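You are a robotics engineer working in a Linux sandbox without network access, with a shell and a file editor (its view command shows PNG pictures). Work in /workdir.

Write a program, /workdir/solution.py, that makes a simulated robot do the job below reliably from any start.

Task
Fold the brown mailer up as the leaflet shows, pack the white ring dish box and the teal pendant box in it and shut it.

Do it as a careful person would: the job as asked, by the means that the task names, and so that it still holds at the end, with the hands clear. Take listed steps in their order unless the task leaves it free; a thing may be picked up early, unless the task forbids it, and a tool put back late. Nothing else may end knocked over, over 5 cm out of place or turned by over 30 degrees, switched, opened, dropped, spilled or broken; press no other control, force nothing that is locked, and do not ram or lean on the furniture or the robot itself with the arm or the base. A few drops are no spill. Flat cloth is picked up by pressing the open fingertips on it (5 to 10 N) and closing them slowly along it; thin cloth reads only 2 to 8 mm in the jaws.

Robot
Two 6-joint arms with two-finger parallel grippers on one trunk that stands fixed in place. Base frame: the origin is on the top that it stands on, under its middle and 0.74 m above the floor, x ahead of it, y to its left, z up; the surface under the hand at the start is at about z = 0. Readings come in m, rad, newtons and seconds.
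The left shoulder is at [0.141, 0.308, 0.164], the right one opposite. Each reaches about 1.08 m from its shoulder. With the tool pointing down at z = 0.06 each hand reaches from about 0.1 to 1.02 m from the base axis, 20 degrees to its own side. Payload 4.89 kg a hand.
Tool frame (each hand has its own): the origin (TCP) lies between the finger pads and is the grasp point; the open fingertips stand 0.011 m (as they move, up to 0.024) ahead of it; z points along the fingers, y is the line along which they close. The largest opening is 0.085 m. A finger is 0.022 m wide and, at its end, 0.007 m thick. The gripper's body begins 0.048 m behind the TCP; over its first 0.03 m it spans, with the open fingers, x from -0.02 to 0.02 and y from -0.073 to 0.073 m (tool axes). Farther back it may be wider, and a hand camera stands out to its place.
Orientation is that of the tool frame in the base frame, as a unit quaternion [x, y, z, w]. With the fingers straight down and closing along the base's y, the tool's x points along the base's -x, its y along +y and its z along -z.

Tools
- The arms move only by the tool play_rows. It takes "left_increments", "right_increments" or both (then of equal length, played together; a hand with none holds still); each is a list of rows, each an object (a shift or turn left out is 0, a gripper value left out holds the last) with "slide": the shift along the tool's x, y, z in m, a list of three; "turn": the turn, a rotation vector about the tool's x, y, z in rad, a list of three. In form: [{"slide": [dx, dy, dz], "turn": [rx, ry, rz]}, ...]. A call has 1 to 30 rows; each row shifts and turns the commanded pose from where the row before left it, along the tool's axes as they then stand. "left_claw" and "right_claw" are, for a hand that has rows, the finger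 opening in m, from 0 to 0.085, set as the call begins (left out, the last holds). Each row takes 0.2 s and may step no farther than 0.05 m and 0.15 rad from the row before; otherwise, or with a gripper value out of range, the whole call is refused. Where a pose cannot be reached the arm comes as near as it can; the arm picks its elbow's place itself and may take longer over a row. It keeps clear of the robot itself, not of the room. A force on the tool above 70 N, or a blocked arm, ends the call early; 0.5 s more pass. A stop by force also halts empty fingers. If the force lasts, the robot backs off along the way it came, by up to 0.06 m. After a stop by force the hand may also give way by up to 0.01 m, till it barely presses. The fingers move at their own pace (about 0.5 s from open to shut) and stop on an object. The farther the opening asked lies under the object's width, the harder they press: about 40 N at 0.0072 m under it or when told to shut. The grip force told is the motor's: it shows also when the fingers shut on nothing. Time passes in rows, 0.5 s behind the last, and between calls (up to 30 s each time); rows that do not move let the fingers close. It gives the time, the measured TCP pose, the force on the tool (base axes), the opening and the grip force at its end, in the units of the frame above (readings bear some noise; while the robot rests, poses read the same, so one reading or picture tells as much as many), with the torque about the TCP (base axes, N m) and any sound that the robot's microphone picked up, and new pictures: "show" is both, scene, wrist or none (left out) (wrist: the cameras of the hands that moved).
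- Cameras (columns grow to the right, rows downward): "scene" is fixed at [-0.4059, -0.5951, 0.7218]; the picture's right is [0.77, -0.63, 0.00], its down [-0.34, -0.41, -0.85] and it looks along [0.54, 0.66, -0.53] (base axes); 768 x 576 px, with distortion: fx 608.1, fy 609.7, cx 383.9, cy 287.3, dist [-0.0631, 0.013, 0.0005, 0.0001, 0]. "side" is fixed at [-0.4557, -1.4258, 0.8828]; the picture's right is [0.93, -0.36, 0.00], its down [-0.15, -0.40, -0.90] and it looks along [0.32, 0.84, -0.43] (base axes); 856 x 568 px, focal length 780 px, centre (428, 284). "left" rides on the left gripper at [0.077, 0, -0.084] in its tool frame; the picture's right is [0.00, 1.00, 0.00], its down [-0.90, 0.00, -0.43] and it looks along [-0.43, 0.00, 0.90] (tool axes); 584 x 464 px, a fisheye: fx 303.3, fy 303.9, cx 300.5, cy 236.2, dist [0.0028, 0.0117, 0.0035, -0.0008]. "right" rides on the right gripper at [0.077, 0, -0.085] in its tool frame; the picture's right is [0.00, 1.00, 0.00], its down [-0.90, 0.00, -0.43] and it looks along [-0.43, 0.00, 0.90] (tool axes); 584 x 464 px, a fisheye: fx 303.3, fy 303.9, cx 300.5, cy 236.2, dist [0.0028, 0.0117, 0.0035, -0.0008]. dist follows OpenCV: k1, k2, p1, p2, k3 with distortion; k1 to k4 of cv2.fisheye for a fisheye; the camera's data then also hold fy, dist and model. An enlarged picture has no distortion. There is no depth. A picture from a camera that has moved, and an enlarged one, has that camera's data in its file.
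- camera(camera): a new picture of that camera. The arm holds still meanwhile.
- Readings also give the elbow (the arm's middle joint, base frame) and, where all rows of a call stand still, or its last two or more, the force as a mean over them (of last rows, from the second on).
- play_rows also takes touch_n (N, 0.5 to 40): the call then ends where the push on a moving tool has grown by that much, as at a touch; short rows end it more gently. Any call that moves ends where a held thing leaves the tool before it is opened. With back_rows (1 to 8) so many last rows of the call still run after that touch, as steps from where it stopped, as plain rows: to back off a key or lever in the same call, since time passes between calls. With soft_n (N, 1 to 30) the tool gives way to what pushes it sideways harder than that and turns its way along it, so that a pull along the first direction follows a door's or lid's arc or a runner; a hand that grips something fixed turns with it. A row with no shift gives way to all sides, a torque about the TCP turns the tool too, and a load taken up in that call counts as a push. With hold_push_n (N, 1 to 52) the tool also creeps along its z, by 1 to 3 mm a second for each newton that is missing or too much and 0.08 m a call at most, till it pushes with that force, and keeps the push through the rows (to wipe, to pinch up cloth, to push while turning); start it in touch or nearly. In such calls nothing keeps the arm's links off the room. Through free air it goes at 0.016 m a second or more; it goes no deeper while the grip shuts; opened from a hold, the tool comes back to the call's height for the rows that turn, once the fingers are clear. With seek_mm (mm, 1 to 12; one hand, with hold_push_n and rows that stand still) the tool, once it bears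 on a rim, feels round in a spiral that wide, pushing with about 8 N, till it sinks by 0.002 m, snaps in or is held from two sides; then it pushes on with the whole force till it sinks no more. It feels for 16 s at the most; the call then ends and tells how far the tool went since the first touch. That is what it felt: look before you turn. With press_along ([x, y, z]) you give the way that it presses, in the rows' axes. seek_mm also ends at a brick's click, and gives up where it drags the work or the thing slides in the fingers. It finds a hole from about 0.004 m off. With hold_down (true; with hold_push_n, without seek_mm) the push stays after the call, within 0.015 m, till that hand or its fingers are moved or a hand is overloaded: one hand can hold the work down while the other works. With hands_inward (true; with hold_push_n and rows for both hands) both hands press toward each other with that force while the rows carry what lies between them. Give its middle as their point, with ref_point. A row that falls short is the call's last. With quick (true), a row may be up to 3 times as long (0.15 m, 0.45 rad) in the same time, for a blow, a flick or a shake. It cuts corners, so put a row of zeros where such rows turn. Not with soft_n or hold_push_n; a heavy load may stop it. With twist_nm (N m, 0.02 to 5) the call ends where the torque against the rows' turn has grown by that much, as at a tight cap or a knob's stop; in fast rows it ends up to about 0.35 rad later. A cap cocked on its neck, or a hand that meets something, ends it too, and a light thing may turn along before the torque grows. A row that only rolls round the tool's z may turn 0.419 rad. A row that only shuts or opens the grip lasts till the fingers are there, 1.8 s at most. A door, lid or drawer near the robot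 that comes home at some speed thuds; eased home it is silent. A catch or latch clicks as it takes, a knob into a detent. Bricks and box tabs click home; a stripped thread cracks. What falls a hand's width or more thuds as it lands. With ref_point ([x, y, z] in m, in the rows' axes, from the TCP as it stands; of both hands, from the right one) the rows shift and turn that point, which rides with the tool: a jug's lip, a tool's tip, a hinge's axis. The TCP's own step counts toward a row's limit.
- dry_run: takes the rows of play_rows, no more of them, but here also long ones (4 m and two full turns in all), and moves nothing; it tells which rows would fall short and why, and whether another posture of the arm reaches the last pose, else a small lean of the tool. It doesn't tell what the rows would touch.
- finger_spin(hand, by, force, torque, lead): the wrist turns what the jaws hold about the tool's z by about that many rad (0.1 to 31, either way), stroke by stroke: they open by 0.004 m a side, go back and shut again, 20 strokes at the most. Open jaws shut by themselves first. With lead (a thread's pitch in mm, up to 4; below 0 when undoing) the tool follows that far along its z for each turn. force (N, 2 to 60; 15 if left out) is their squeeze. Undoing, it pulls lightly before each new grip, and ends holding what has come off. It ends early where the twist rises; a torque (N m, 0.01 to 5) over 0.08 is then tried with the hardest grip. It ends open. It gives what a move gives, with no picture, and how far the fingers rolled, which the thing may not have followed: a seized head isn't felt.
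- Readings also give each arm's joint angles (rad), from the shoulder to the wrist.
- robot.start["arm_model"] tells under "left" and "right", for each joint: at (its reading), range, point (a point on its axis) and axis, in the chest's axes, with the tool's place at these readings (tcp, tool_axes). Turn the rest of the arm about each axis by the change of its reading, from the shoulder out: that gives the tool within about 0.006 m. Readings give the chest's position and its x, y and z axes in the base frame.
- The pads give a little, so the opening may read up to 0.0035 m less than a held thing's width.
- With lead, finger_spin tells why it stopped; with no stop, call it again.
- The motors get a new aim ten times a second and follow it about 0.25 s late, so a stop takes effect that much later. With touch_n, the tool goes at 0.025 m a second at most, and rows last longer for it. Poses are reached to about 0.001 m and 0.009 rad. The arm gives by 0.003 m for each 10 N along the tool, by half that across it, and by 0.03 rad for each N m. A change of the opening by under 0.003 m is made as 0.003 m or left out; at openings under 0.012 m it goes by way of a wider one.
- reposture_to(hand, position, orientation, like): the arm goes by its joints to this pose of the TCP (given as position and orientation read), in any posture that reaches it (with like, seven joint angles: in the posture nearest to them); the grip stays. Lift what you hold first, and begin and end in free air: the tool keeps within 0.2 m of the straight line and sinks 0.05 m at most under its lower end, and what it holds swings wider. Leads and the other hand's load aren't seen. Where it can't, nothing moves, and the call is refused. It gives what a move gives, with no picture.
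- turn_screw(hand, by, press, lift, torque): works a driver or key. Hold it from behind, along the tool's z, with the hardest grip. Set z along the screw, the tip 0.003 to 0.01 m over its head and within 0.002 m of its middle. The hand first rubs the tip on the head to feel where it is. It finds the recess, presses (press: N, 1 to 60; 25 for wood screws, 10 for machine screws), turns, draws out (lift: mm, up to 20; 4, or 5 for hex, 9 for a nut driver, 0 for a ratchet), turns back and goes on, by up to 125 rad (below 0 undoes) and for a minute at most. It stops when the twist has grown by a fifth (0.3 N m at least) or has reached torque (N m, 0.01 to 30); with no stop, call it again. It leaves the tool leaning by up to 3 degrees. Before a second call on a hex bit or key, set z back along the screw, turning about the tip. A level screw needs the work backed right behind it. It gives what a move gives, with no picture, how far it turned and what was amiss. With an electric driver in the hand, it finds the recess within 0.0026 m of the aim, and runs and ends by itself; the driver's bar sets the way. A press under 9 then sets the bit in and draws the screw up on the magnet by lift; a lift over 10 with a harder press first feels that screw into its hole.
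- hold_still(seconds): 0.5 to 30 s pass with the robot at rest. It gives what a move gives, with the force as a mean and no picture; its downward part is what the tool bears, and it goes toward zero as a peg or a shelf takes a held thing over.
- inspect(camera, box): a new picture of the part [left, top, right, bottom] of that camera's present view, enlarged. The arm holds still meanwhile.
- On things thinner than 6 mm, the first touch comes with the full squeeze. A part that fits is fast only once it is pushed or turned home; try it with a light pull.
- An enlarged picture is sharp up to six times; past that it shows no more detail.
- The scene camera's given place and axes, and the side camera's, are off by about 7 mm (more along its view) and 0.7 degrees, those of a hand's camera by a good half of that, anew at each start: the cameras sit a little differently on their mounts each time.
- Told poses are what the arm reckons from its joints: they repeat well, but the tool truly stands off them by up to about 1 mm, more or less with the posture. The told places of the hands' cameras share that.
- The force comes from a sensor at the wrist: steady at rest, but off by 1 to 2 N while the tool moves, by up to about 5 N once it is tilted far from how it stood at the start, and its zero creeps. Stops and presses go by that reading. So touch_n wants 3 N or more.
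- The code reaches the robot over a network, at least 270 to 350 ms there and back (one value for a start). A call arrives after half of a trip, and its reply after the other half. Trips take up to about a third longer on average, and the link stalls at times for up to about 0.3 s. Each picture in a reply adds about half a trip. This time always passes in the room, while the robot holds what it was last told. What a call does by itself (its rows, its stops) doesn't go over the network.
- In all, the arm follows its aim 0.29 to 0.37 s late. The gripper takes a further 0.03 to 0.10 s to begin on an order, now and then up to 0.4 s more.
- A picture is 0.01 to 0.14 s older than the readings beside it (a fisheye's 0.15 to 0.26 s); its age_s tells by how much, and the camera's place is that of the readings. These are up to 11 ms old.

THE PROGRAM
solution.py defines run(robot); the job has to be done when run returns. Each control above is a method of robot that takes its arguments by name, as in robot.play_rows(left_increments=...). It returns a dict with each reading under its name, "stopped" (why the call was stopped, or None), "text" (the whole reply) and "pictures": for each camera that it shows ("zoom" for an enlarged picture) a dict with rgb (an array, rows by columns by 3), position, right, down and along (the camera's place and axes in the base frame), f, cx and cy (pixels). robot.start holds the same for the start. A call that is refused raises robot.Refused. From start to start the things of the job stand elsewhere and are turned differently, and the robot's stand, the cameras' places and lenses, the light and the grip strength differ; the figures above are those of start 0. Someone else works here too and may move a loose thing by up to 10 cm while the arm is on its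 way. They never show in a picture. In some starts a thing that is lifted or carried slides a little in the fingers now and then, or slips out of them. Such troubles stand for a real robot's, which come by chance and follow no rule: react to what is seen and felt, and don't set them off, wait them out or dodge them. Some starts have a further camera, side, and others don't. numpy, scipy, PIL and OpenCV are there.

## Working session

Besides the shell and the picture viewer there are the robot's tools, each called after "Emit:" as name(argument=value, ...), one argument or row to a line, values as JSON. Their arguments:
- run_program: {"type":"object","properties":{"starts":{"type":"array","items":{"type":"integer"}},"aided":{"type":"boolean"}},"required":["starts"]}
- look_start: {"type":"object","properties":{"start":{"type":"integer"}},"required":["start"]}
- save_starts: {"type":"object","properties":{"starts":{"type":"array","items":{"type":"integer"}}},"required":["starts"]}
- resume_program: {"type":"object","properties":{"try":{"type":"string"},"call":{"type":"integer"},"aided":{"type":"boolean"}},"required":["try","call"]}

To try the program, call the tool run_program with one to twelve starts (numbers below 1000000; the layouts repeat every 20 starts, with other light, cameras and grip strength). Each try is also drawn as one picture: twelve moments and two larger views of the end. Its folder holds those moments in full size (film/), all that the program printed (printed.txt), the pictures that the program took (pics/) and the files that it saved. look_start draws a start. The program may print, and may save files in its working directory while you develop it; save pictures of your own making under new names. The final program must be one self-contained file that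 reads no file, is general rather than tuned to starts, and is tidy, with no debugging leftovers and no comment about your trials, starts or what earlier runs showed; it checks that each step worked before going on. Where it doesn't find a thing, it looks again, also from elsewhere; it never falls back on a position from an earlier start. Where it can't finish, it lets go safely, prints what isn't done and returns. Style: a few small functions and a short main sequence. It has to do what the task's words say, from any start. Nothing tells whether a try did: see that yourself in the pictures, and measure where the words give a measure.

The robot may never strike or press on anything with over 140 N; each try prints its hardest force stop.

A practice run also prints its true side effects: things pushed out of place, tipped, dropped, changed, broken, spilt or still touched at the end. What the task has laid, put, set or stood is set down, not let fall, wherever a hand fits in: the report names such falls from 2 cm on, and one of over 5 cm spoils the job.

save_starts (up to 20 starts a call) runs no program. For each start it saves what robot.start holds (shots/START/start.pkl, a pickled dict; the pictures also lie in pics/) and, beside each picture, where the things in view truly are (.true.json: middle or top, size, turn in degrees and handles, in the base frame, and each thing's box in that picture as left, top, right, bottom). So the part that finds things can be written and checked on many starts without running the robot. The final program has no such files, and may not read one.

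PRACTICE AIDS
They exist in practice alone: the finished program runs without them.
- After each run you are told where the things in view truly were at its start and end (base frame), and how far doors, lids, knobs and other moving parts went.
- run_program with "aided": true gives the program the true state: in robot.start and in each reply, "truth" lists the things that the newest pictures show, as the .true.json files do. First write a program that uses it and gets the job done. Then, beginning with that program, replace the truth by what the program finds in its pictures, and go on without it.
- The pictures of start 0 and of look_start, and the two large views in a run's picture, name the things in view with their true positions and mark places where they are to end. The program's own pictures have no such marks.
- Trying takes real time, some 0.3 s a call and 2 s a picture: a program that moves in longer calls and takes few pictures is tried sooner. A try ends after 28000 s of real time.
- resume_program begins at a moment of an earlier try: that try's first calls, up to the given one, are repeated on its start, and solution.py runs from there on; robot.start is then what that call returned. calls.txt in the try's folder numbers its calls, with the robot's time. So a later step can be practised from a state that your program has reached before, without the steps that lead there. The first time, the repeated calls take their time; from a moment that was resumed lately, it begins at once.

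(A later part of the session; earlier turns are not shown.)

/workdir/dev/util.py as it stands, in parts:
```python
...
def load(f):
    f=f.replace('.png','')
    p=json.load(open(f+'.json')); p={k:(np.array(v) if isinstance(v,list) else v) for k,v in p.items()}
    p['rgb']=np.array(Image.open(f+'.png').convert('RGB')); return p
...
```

View /workdir/tmp/a.png

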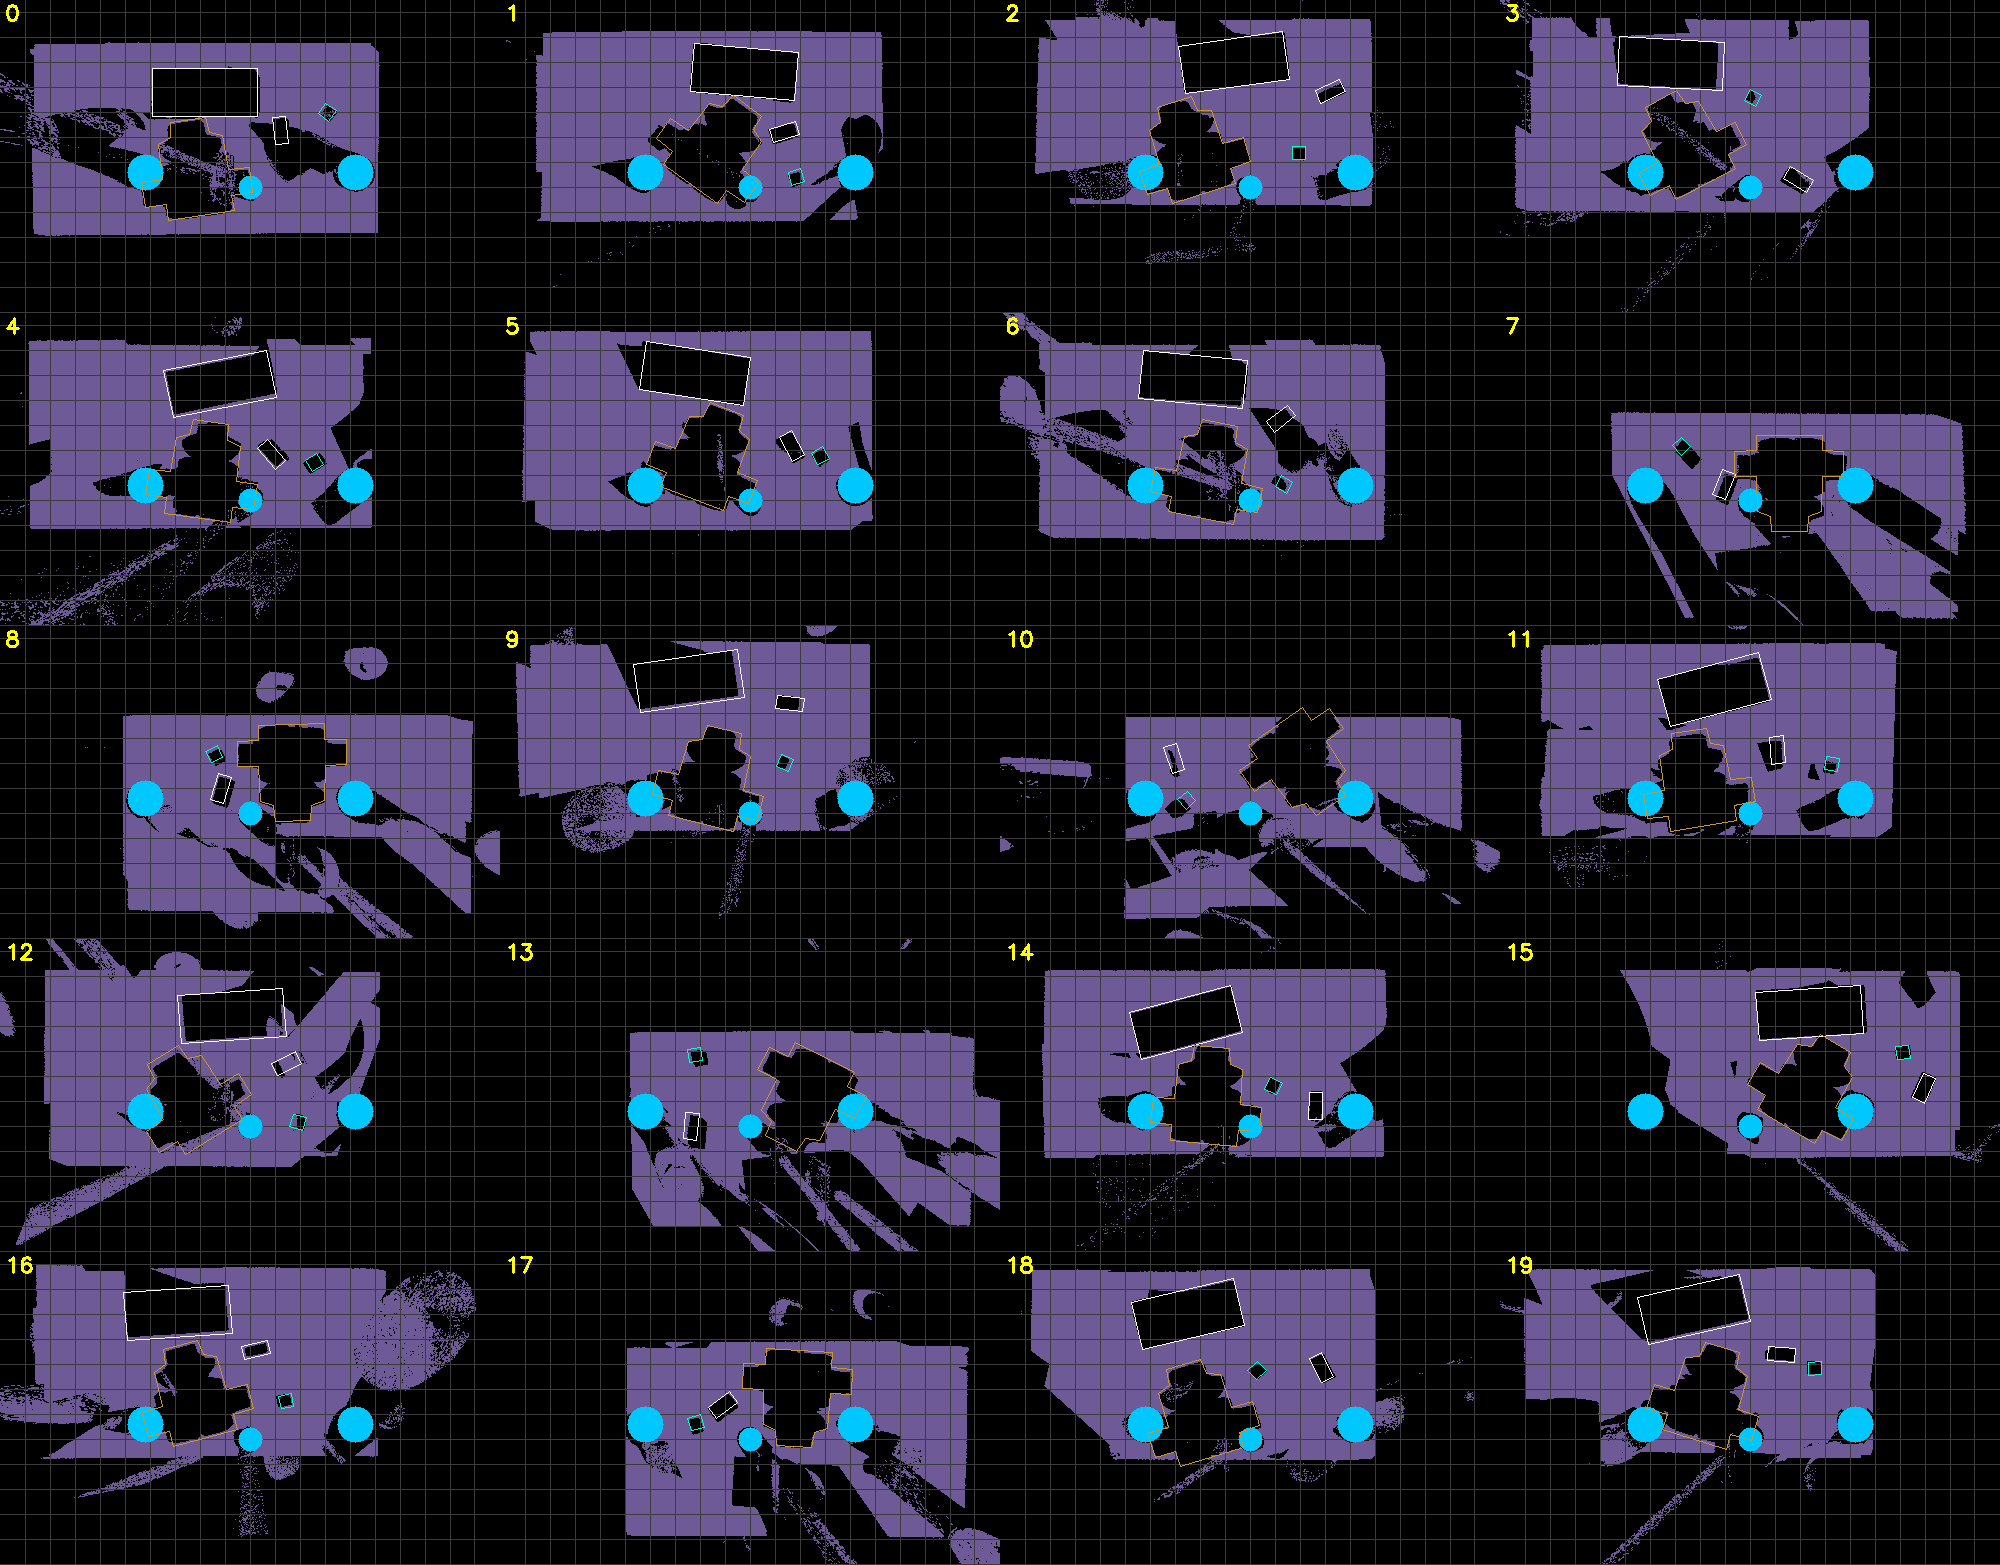

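```bash
cd /workdir && ls && cat dev/base.py dev/cam.py dev/dbg.py dev/util.py mk last
```

```text
__pycache__
dev
last
mk
pics
runs
shots
solution.py
start0
tile.py
tmp
import numpy as np, cv2, pickle
from scipy.spatial.transform import Rotation as Rot
np.set_printoptions(precision=4, suppress=True, linewidth=200)
HANDS = ("left", "right")
rad = np.radians

def unit(v):
    v = np.asarray(v, float)
    return v / np.linalg.norm(v)

def rot(axis, deg):
    return Rot.from_rotvec(unit(axis) * rad(deg)).as_matrix()

DOWN = np.diag([-1.0, 1.0, -1.0])
def down(yaw):
    return rot([0, 0, 1], yaw) @ DOWN

class Bot:
    def __init__(self, robot):
        self.robot = robot
        self.last = robot.start
        self.cmd = {}
        self.log = []
        for h in HANDS:
            self.sync(h)

    def pose(self, h):
        r = self.last
        return np.array(r[h + "_position"], float), Rot.from_quat(r[h + "_orientation"]).as_matrix()

    def force(self, h):
        return np.array(self.last[h + "_contact_force"], float)

    def sync(self, h):
        self.cmd[h] = self.pose(h)

    def go(self, paths, step=0.04, turn=0.13, claws=None, **opt):
        """paths: hand -> list of poses (equal length)."""
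        n = max(len(p) for p in paths.values())
        cur = {h: self.cmd[h] for h in paths}
        dense = {h: [] for h in paths}
        for i in range(n):
            tgt = {h: p[min(i, len(p) - 1)] for h, p in paths.items()}
            rv = {h: Rot.from_matrix(cur[h][1].T @ tgt[h][1]).as_rotvec() for h in paths}
            k = max(max(np.linalg.norm(np.asarray(tgt[h][0]) - cur[h][0]) / step, np.linalg.norm(rv[h]) / turn) for h in paths)
            k = max(1, int(np.ceil(k - 1e-6)))
            for h in paths:
                for j in range(1, k + 1):
                    s = j / k
                    dense[h].append((cur[h][0] + s * (np.asarray(tgt[h][0]) - cur[h][0]), cur[h][1] @ Rot.from_rotvec(s * rv[h]).as_matrix()))
                cur[h] = dense[h][-1]
        total = len(next(iter(dense.values())))
        show = opt.pop("show", None)
        for a in range(0, total, 30):
            args = dict(opt)
            for h in paths:
                rows = []
                p0, R0 = self.cmd[h]
                for p, R in dense[h][a:a + 30]:
                    rows.append({"slide": (R0.T @ (p - p0)).tolist(), "turn": Rot.from_matrix(R0.T @ R).as_rotvec().tolist()})
                    p0, R0 = p, R
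                args[h + "_increments"] = rows
                self.cmd[h] = (p0, R0)
                if claws and h in claws and a == 0:
                    args[h + "_claw"] = float(claws[h])
            if show and a + 30 >= total:
                args["show"] = show
            self.last = r = self.robot.play_rows(**args)
            self.keep(r)
            if r["stopped"]:
                for h in paths:
                    self.sync(h)
                return r
        return r

    def keep(self, r):
        self.log.append({k: v for k, v in r.items() if k != "pictures"})
        pickle.dump(self.log, open("log.pkl", "wb"))

    def to(self, h, p, R=None, claw=None, **opt):
        R = self.cmd[h][1] if R is None else R
        return self.go({h: [(np.array(p, float), R)]}, claws=None if claw is None else {h: claw}, **opt)

    def by(self, h, d, **opt):
        return self.to(h, self.cmd[h][0] + np.array(d), **opt)

    def cam(self, c):
        r = self.robot.camera(camera=c)
        self.keep(r)
        return r

def project(pic, pts):
    """Pixels of base-frame points, and whether they lie in front of the camera."""
    d = np.asarray(pts, float) - np.asarray(pic["position"])
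    x, y, z = d @ np.asarray(pic["right"]), d @ np.asarray(pic["down"]), d @ np.asarray(pic["along"])
    k = pic.get("dist")
    if pic.get("model") == "fisheye":
        r = np.hypot(x, y) + 1e-12
        t = np.arctan2(r, z)
        s = t * (1 + k[0] * t**2 + k[1] * t**4 + k[2] * t**6 + k[3] * t**8) / r
        a, b, ok = x * s, y * s, t < 1.02
    else:
        ok = z > 0.01
        z = np.where(ok, z, 1.0)
        a, b = x / z, y / z
        r2 = a * a + b * b
        ok = ok & (r2 < 2.0)
        if k is not None:
            s = 1 + k[0] * r2 + k[1] * r2**2 + k[4] * r2**3
            a, b = (a * s + 2 * k[2] * a * b + k[3] * (r2 + 2 * a * a), b * s + k[2] * (r2 + 2 * b * b) + 2 * k[3] * a * b)
    uv = np.stack([pic["f"] * a + pic["cx"], pic.get("fy", pic["f"]) * b + pic["cy"]], -1)
    h, w = pic["rgb"].shape[:2]
    return uv, ok & (uv[..., 0] > 1) & (uv[..., 0] < w - 2) & (uv[..., 1] > 1) & (uv[..., 1] < h - 2)

def zoom_at(robot, pic, cam, p, r):
    uv, _ = project(pic, np.array([p]))
    u, v = uv[0]
    s = pic["f"] * r / np.linalg.norm(np.asarray(p) - pic["position"])
    h, w = pic["rgb"].shape[:2]
    box = [max(0, u - s * w / h), max(0, v - s), min(w, u + s * w / h), min(h, v + s)]
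    return robot.inspect(camera=cam, box=[int(x) for x in box])

def note(*a):
    with open("notes.txt", "a") as f:
        print(*a, file=f)

SHORT = {"front wall": "F", "back wall": "B", "lid": "L", "tuck flap": "T"}
def truth(r):
    out = {}
    for t in r.get("truth") or []:
        n = t["name"].replace("brown mailer ", "")
        if "now" in t:
            out[SHORT.get(n) or "".join(w[0] for w in n.split())] = t["now"]
        elif n == "brown mailer":
            out["M"] = (*t["centre"], t["yaw"], t.get("tilt"))
    return out

def say(b, tag, r=None):
    r = r or b.last
    s = " ".join(f"{k}={v}" for k, v in sorted(truth(r).items()) if k == "M" or abs(v) > 0.5)
    L = b.last
    extra = [f"{k}:{str(v)[:90]}" for k, v in r.items() if not k.startswith(("left_", "right_", "chest", "left joints", "right joints", "stopped in")) and k not in ("text", "t", "truth", "pictures") and v]
    note(tag, f"t={L['t']}", "L", L["left_contact_force"], "R", L["right_contact_force"], s, *extra)
import numpy as np, cv2, json, pickle, glob
from PIL import Image
exec(open('/workdir/dev/cam.py').read())
np.set_printoptions(precision=4, suppress=True, linewidth=200)
def load(f):
    f=f.replace('.png','')
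    p=json.load(open(f+'.json')); p={k:(np.array(v) if isinstance(v,list) else v) for k,v in p.items()}
    p['rgb']=np.array(Image.open(f+'.png').convert('RGB')); return p
def rect(pic,o,ex,ey,xr,yr,res,grid=0.01,gain=1.3):
    xs=np.arange(xr[0],xr[1],res);ys=np.arange(yr[1],yr[0],-res)
    X,Y=np.meshgrid(xs,ys)
    P=np.asarray(o)+X[...,None]*np.asarray(ex)+Y[...,None]*np.asarray(ey)
    uv,ok=project(pic,P)
    im=cv2.remap(pic['rgb'],uv[...,0].astype('f'),uv[...,1].astype('f'),cv2.INTER_CUBIC)
    im=np.clip(im*gain,0,255).astype('uint8');im[~ok]=0
    if grid:
        ov=im.copy()
        for i in range(int(np.ceil(xr[0]/grid)),int(xr[1]/grid)+1):
            u=int(round((i*grid-xr[0])/res)); cv2.line(ov,(u,0),(u,len(ys)),(0,255,0) if i%5==0 else (0,160,255),1)
            if i%5==0: cv2.putText(im,str(round(i*grid*1000)),(u+2,12),0,0.45,(255,255,0),1); cv2.putText(ov,str(round(i*grid*1000)),(u+2,12),0,0.45,(255,255,0),1)
        for i in range(int(np.ceil(yr[0]/grid)),int(yr[1]/grid)+1):
            v=int(round((yr[1]-i*grid)/res)); cv2.line(ov,(0,v),(len(xs),v),(0,255,0) if i%5==0 else (0,160,255),1)
            if i%5==0: cv2.putText(im,str(round(i*grid*1000)),(2,v-2),0,0.45,(255,255,0),1); cv2.putText(ov,str(round(i*grid*1000)),(2,v-2),0,0.45,(255,255,0),1)
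        im=cv2.addWeighted(im,0.72,ov,0.28,0)
    return im
def save(im,f='/workdir/tmp/a.png'): Image.fromarray(im).save(f)
def lastrun(k=-1): return sorted(glob.glob('/workdir/runs/*'))[k]
#!/bin/bash
cd /workdir; cat "$@" > solution.py; python3 -m py_compile solution.py
#!/bin/bash
ls -d /workdir/runs/* | sort -V | tail -${1:-1} | head -1
```

```bash
cd /workdir && cat dev/kin.py dev/e4.py; ls runs 2>/dev/null; ls tmp | head -50
```

```text
import numpy as np, pickle
from scipy.spatial.transform import Rotation as Rot
M=pickle.load(open('/workdir/shots/0/start.pkl','rb'))['arm_model']
CH=np.array([0,0,0.164])
def fk(h,q):
    m=M[h]; R=np.eye(3); t=np.zeros(3); pts=[];axs=[]
    for i in range(7):
        a=np.array(m['axis'][i]);p=np.array(m['point'][i])
        pts.append(R@p+t+CH); axs.append(R@a)
        if i==2: continue
        Ri=Rot.from_rotvec(a/np.linalg.norm(a)*(q[i]-m['at'][i])).as_matrix()
        t=t+R@(p-Ri@p); R=R@Ri
    return R@np.array(m['tcp'])+t+CH, R@np.array(m['tool_axes']).T, np.array(pts), np.array(axs)
def ik(h,p,R,q0):
    q=np.array(q0,float)
    for it in range(100):
        pp,RR,pts,axs=fk(h,q)
        e=np.r_[p-pp,Rot.from_matrix(R@RR.T).as_rotvec()]
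        if np.linalg.norm(e)<1e-5: return q,True
        J=np.vstack([np.cross(axs,pp-pts).T,axs.T])
        dq=J.T@np.linalg.solve(J@J.T+1e-5*np.eye(6),e)
        q+=dq*min(1,0.3/np.abs(dq).max())
    return q,False

def run(robot):
    b=Bot(robot)
    Rm=rot([0,0,1],-106.8); c=np.array([0.109,0.189,0])
    W=lambda u,v,z: c+Rm@np.array([u,v,z])
    def tip(p,R,off=(0,0,0.024)): return p-R@np.array(off)
    RR=Rm@rot([0,1,0],10)@down(-90)   # camera on +v side
    oR=(-0.011,0.007,0.024)
    def where(): return Rm.T@(b.pose("right")[0]+b.pose("right")[1]@oR-c)*1000, Rm.T@b.force("right"), truth(b.last).get("T")
    def at(a,L): return tip(W(0.035,0.2155+L*np.cos(rad(a))+0.0015*np.sin(rad(a)),L*np.sin(rad(a))+0.0015*(1-np.cos(rad(a)))),RR,oR),RR
    zt=0.034
    def push(a):
        if a<=90: return tip(W(0.035,0.2155+0.0558*np.cos(rad(a))+0.0015*np.sin(rad(a)),zt),RR,oR),RR
        return at(a,zt-0.0015)
    def free(): b.go({"right":[push(20)]},step=0.01); note(" free",where())
    free()
    for k in range(2):
        b.go({"right":[push(90)]},step=0.01); note("again 90",where()); free()
    b.go({"right":[push(90)]},step=0.01);b.last=robot.hold_still(seconds=20); note("held 90",where()); free()
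    for a in (60,70,80):
        b.go({"right":[push(a)]},step=0.01); note("to",a,where()); free()
    for top in (110,130,130,150,170):
        b.go({"right":[push(a) for a in np.arange(90,top+1,10)]},step=0.01); note("top",top,where())
        b.go({"right":[push(a) for a in np.arange(top,89,-10)]+[push(20)]},step=0.01); note(" free",where())
    b.last=robot.hold_still(seconds=20); note(" wait",where())
002_start16
003_start19
004_start19
005_start19
006_start19
007_start19
008_start19
009_start19
010_start19
a.png
g.py
scene0.png
scene1.png
side0.png
side1.png
```

View /workdir/start0/pics/000_scene.png

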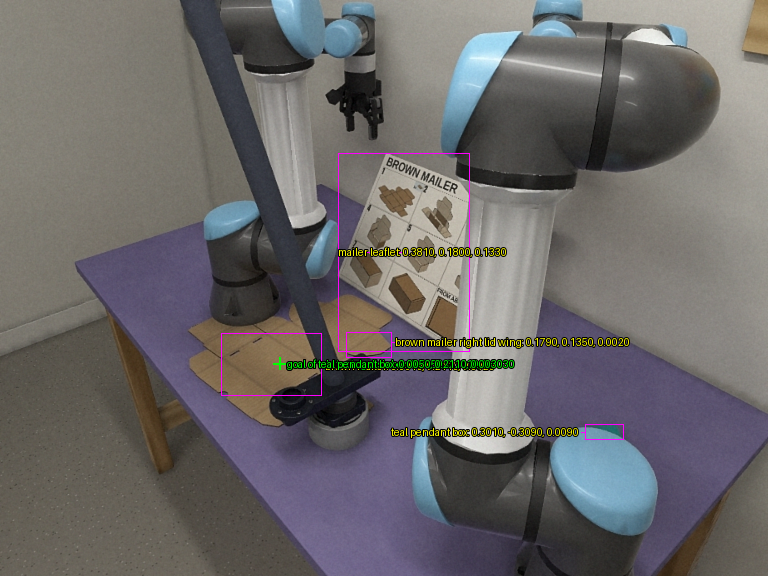

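View /workdir/tmp/a.png

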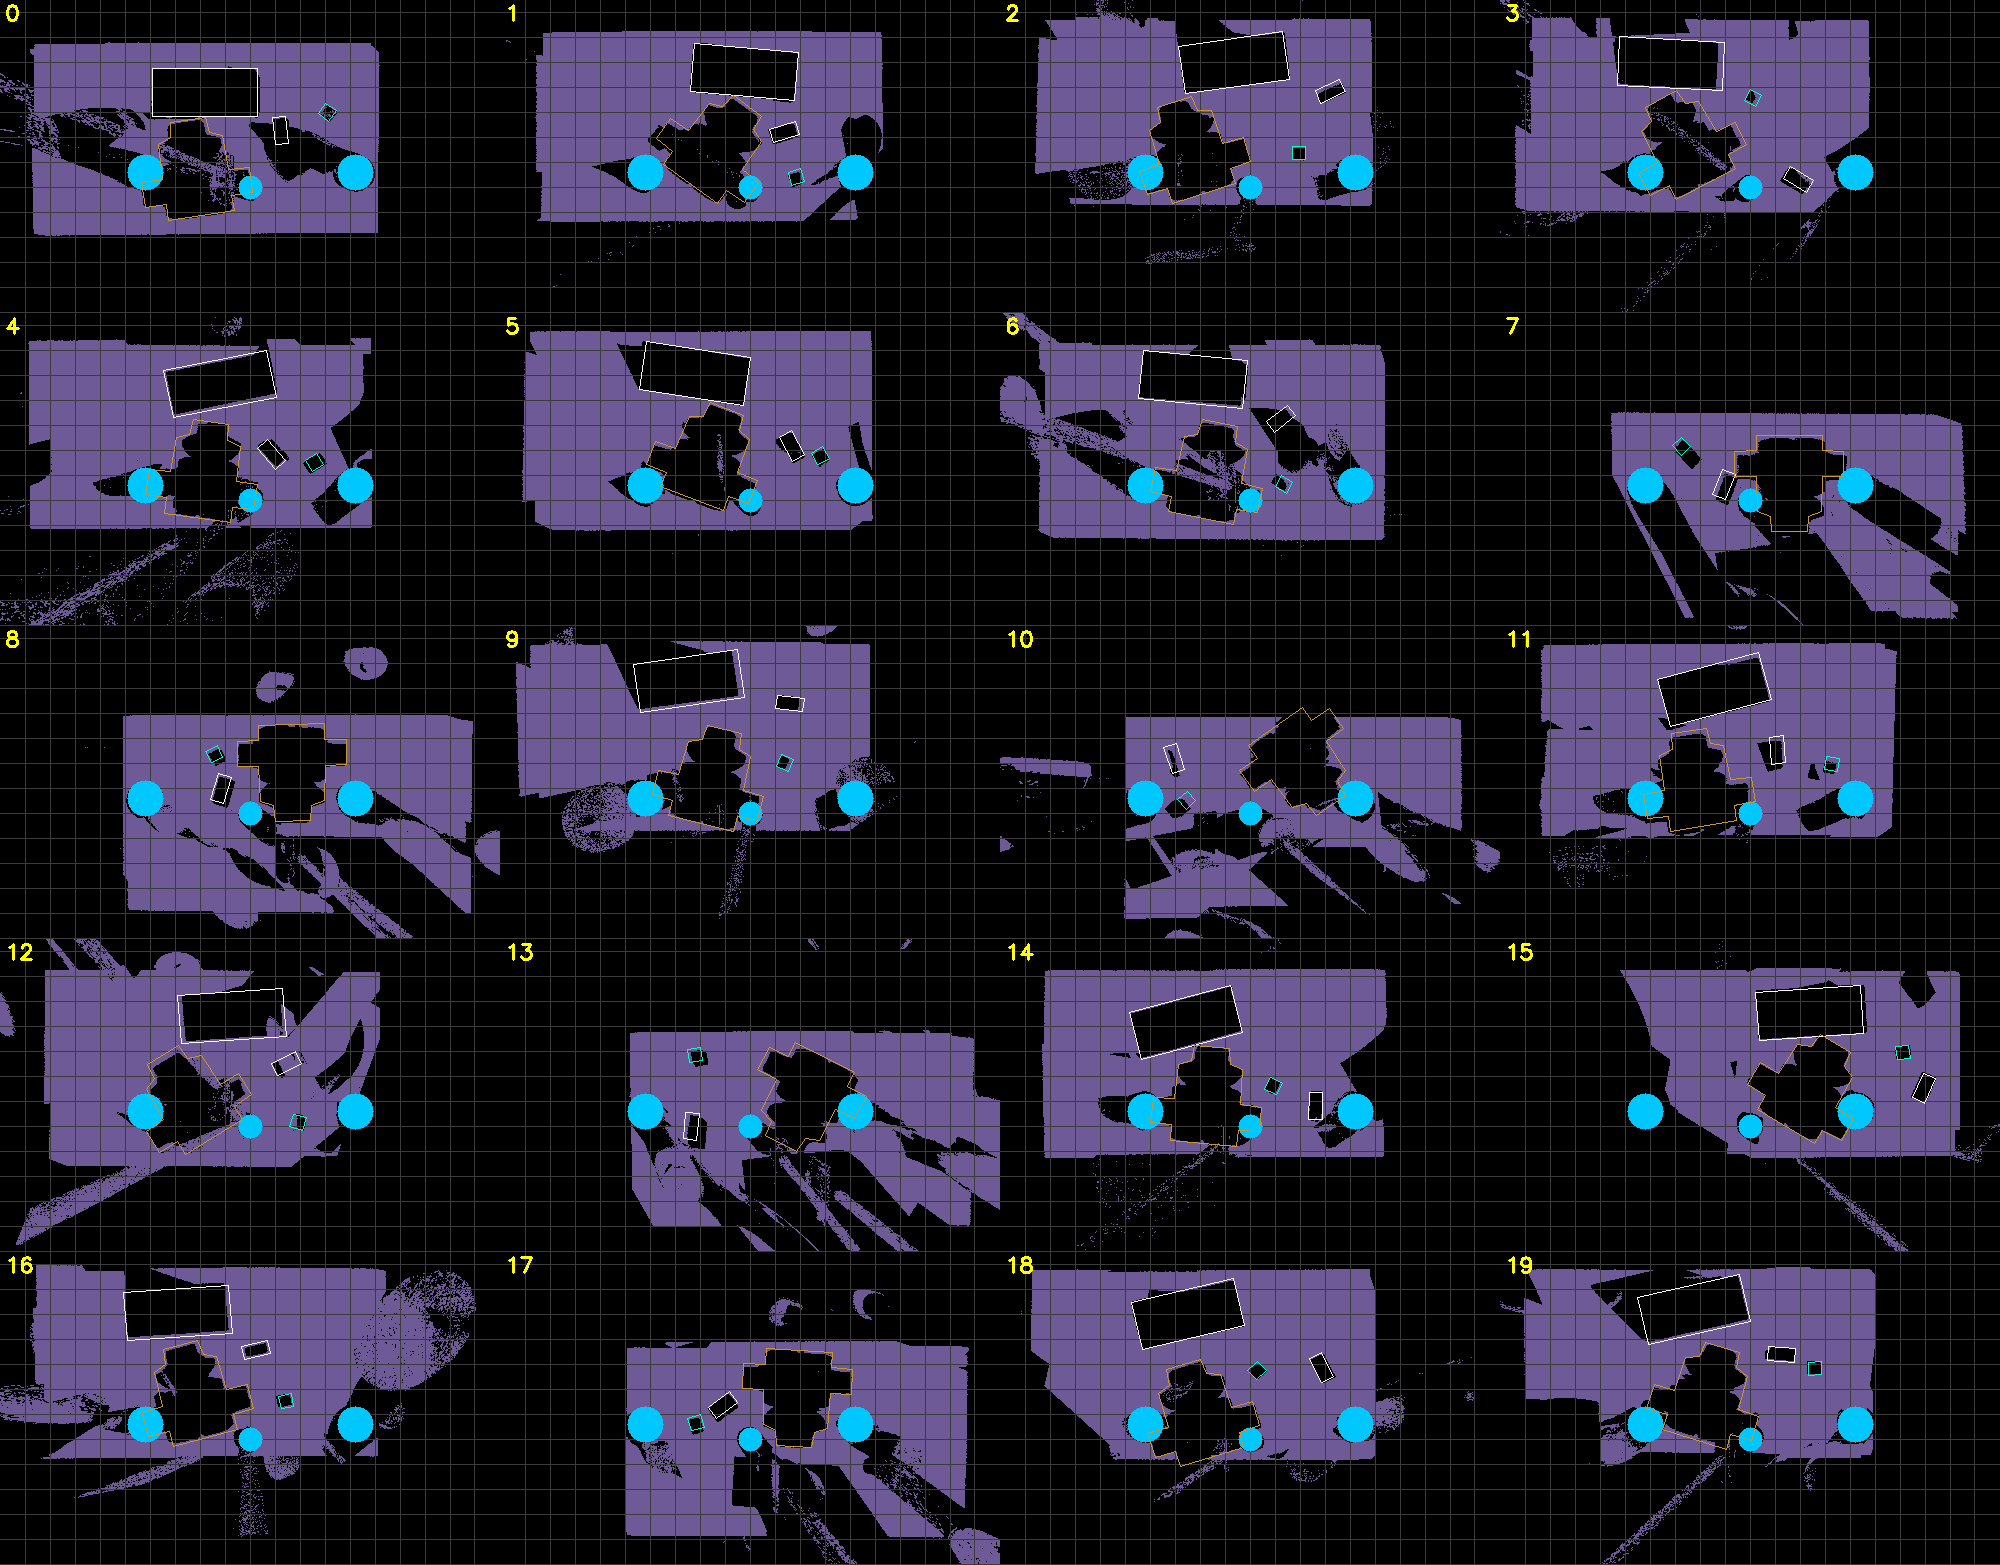

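```bash
cd /workdir && python3 -c "
import pickle
L=pickle.load(open('dev/layouts.pkl','rb'))
print(type(L))
for t in L[19]: print(t)
"; cat dev/e2.py dev/e3.py; ls runs/010_start19 runs/010_start19/film; cat runs/010_start19/calls.txt | tail -5
```

```text
<class 'dict'>
brown mailer
white ring dish box
brown mailer inside
teal pendant box
mailer leaflet
brown mailer tuck flap
brown mailer left lid wing
brown mailer right lid wing

def run(robot):
    b=Bot(robot)
    r=b.go({"left":[(b.cmd["left"][0]*[1,1,0]+[0,0,.4],down(0)),([0.4,0.7,0.4],down(0))],"right":[(b.cmd["right"][0]*[1,1,0]+[0,0,.4],down(0)),([0.4,-0.3,0.3],down(60))]})
    pic=robot.start["pictures"]["side"]
    p=np.array([0.45,-0.3,0.22]); ray=unit(p-pic["position"])
    x=-ray; z=unit(np.array([0,0,-1.])-x*(-x[2])); R=np.c_[x,np.cross(z,x),z]
    for w in (0.085,0.054,0.025,0):
        b.to("right",p,R,claw=w); b.to("right",p,R)
        b.keep(zoom_at(robot,pic,"side",p-z*0.07,0.11))
    b.to("right",p,R@rot([0,0,1],90))
    b.keep(zoom_at(robot,pic,"side",p-z*0.07,0.11))
    b.keep(zoom_at(robot,pic,"side",p-z*0.14,0.2))
    r=b.to("right",[0.3,-0.1,0.3],down(90),claw=0.085)
    r=b.to("right",[0.22,0.2,0.2],rot([1,0,0],-15)@down(90),show="wrist")
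    pic=r["pictures"]["right"]
    for q in ([0.08,0.06,0],[0.2,0.06,0],[0.3,0.1,0],[0.04,0.15,0]):
        b.keep(zoom_at(robot,pic,"right",q,0.07))

def run(robot):
    b=Bot(robot)
    Rm=rot([0,0,1],-106.8); c=np.array([0.109,0.189,0])
    W=lambda u,v,z: c+Rm@np.array([u,v,z])
    def tip(p,R,off=(0,0,0.024)): return p-R@np.array(off)
    RL=Rm@rot([0,1,0],-10)@down(90)
    RR=Rm@rot([0,1,0],10)@down(-90)   # camera on +v side
    oL=(0,0.007,0.024); oR=(-0.011,0.007,0.024)
    r=b.go({"left":[(b.cmd["left"][0]*[1,1,0]+[0,0,.4],down(0)),(tip(W(-0.05,0.14,0.35),RL),RL),(tip(W(-0.05,0.14,0.012),RL,oL),RL)],
            "right":[(b.cmd["right"][0]*[1,1,0]+[0,0,.4],down(20)),([0.33,-0.05,0.3],down(120)),(tip(W(0.035,0.28,0.012),RR,oR),RR)]},show="both",claws={"left":0,"right":0})
    def where(): return Rm.T@(b.pose("right")[0]+b.pose("right")[1]@oR-c)*1000, Rm.T@b.force("right"), Rm.T@b.force("left"), truth(b.last).get("T"),truth(b.last).get("M")
    b.to("left",tip(W(-0.05,0.14,-0.006),RL,oL),step=0.003); say(b,"press")
    z=-0.0003
    def at(a,L): return tip(W(0.035,0.2162+L*np.cos(rad(a))+0.0015*np.sin(rad(a)),z+L*np.sin(rad(a))+0.0015*(1-np.cos(rad(a)))),RR,oR),RR
    for v in (0.268,0.2665):
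        b.to("right",tip(W(0.035,0.28,0.03),RR,oR),RR,step=0.02)
        b.to("right",tip(W(0.035,0.28,z),RR,oR),RR,step=0.005); note("down",where())
        b.to("right",tip(W(0.035,v,z),RR,oR),RR,step=0.002); note("edge",where())
        L=v-0.2162
        a0=0
        for a in (3,6,9,12,16,20,30,40,50):
            b.go({"right":[at(x,L) for x in np.linspace(a0,a,3)[1:]]}); a0=a; note(a,where())
            if truth(b.last)["T"]<a/2: break
        else: break
    zt=0.04
    def push(a):
        if a<=90: return tip(W(0.035,0.2162+0.0558*np.cos(rad(a))+0.0015*np.sin(rad(a)),zt),RR,oR),RR
        return at(a,zt-0.0015)
    b.go({"right":[push(a) for a in (55,60,70,80,90)]},step=0.01); note(90,where())
    for top in (90,110,130,150,165):
        b.go({"right":[push(a) for a in np.arange(90,top+1,5)]},step=0.01); note("top",top,where())
        b.go({"right":[push(a) for a in np.arange(top,89,-10)]+[push(90)]},step=0.01); note(" at 90",where())
        b.go({"right":[(push(90)[0]-[0,0,.03],RR),(push(50)[0]-[0,0,.03],RR),(push(0)[0]-[0,0,.035],RR)]},step=0.01); note(" free",where())
        b.last=robot.hold_still(seconds=5); note(" wait",where())
        b.go({"right":[(push(60)[0]-[0,0,.015],RR),push(90)]},step=0.01); note(" back at 90",where())
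    b.by("right",Rm@[0,0.04,0],step=0.01,show="both"); say(b,"rel")
runs/010_start19:
calls.txt
film
film.png
log.pkl
notes.txt
printed.txt
solution.py

runs/010_start19/film:
00_0s.png
01_13s.png
02_23s.png
03_29s.png
04_40s.png
05_53s.png
06_80s.png
07_91s.png
08_105s.png
09_111s.png
10_126s.png
11_147s.png
46 114.7 s play_rows
47 118.3 s play_rows
48 122.1 s play_rows
49 126.1 s play_rows
50 146.9 s hold_still
```

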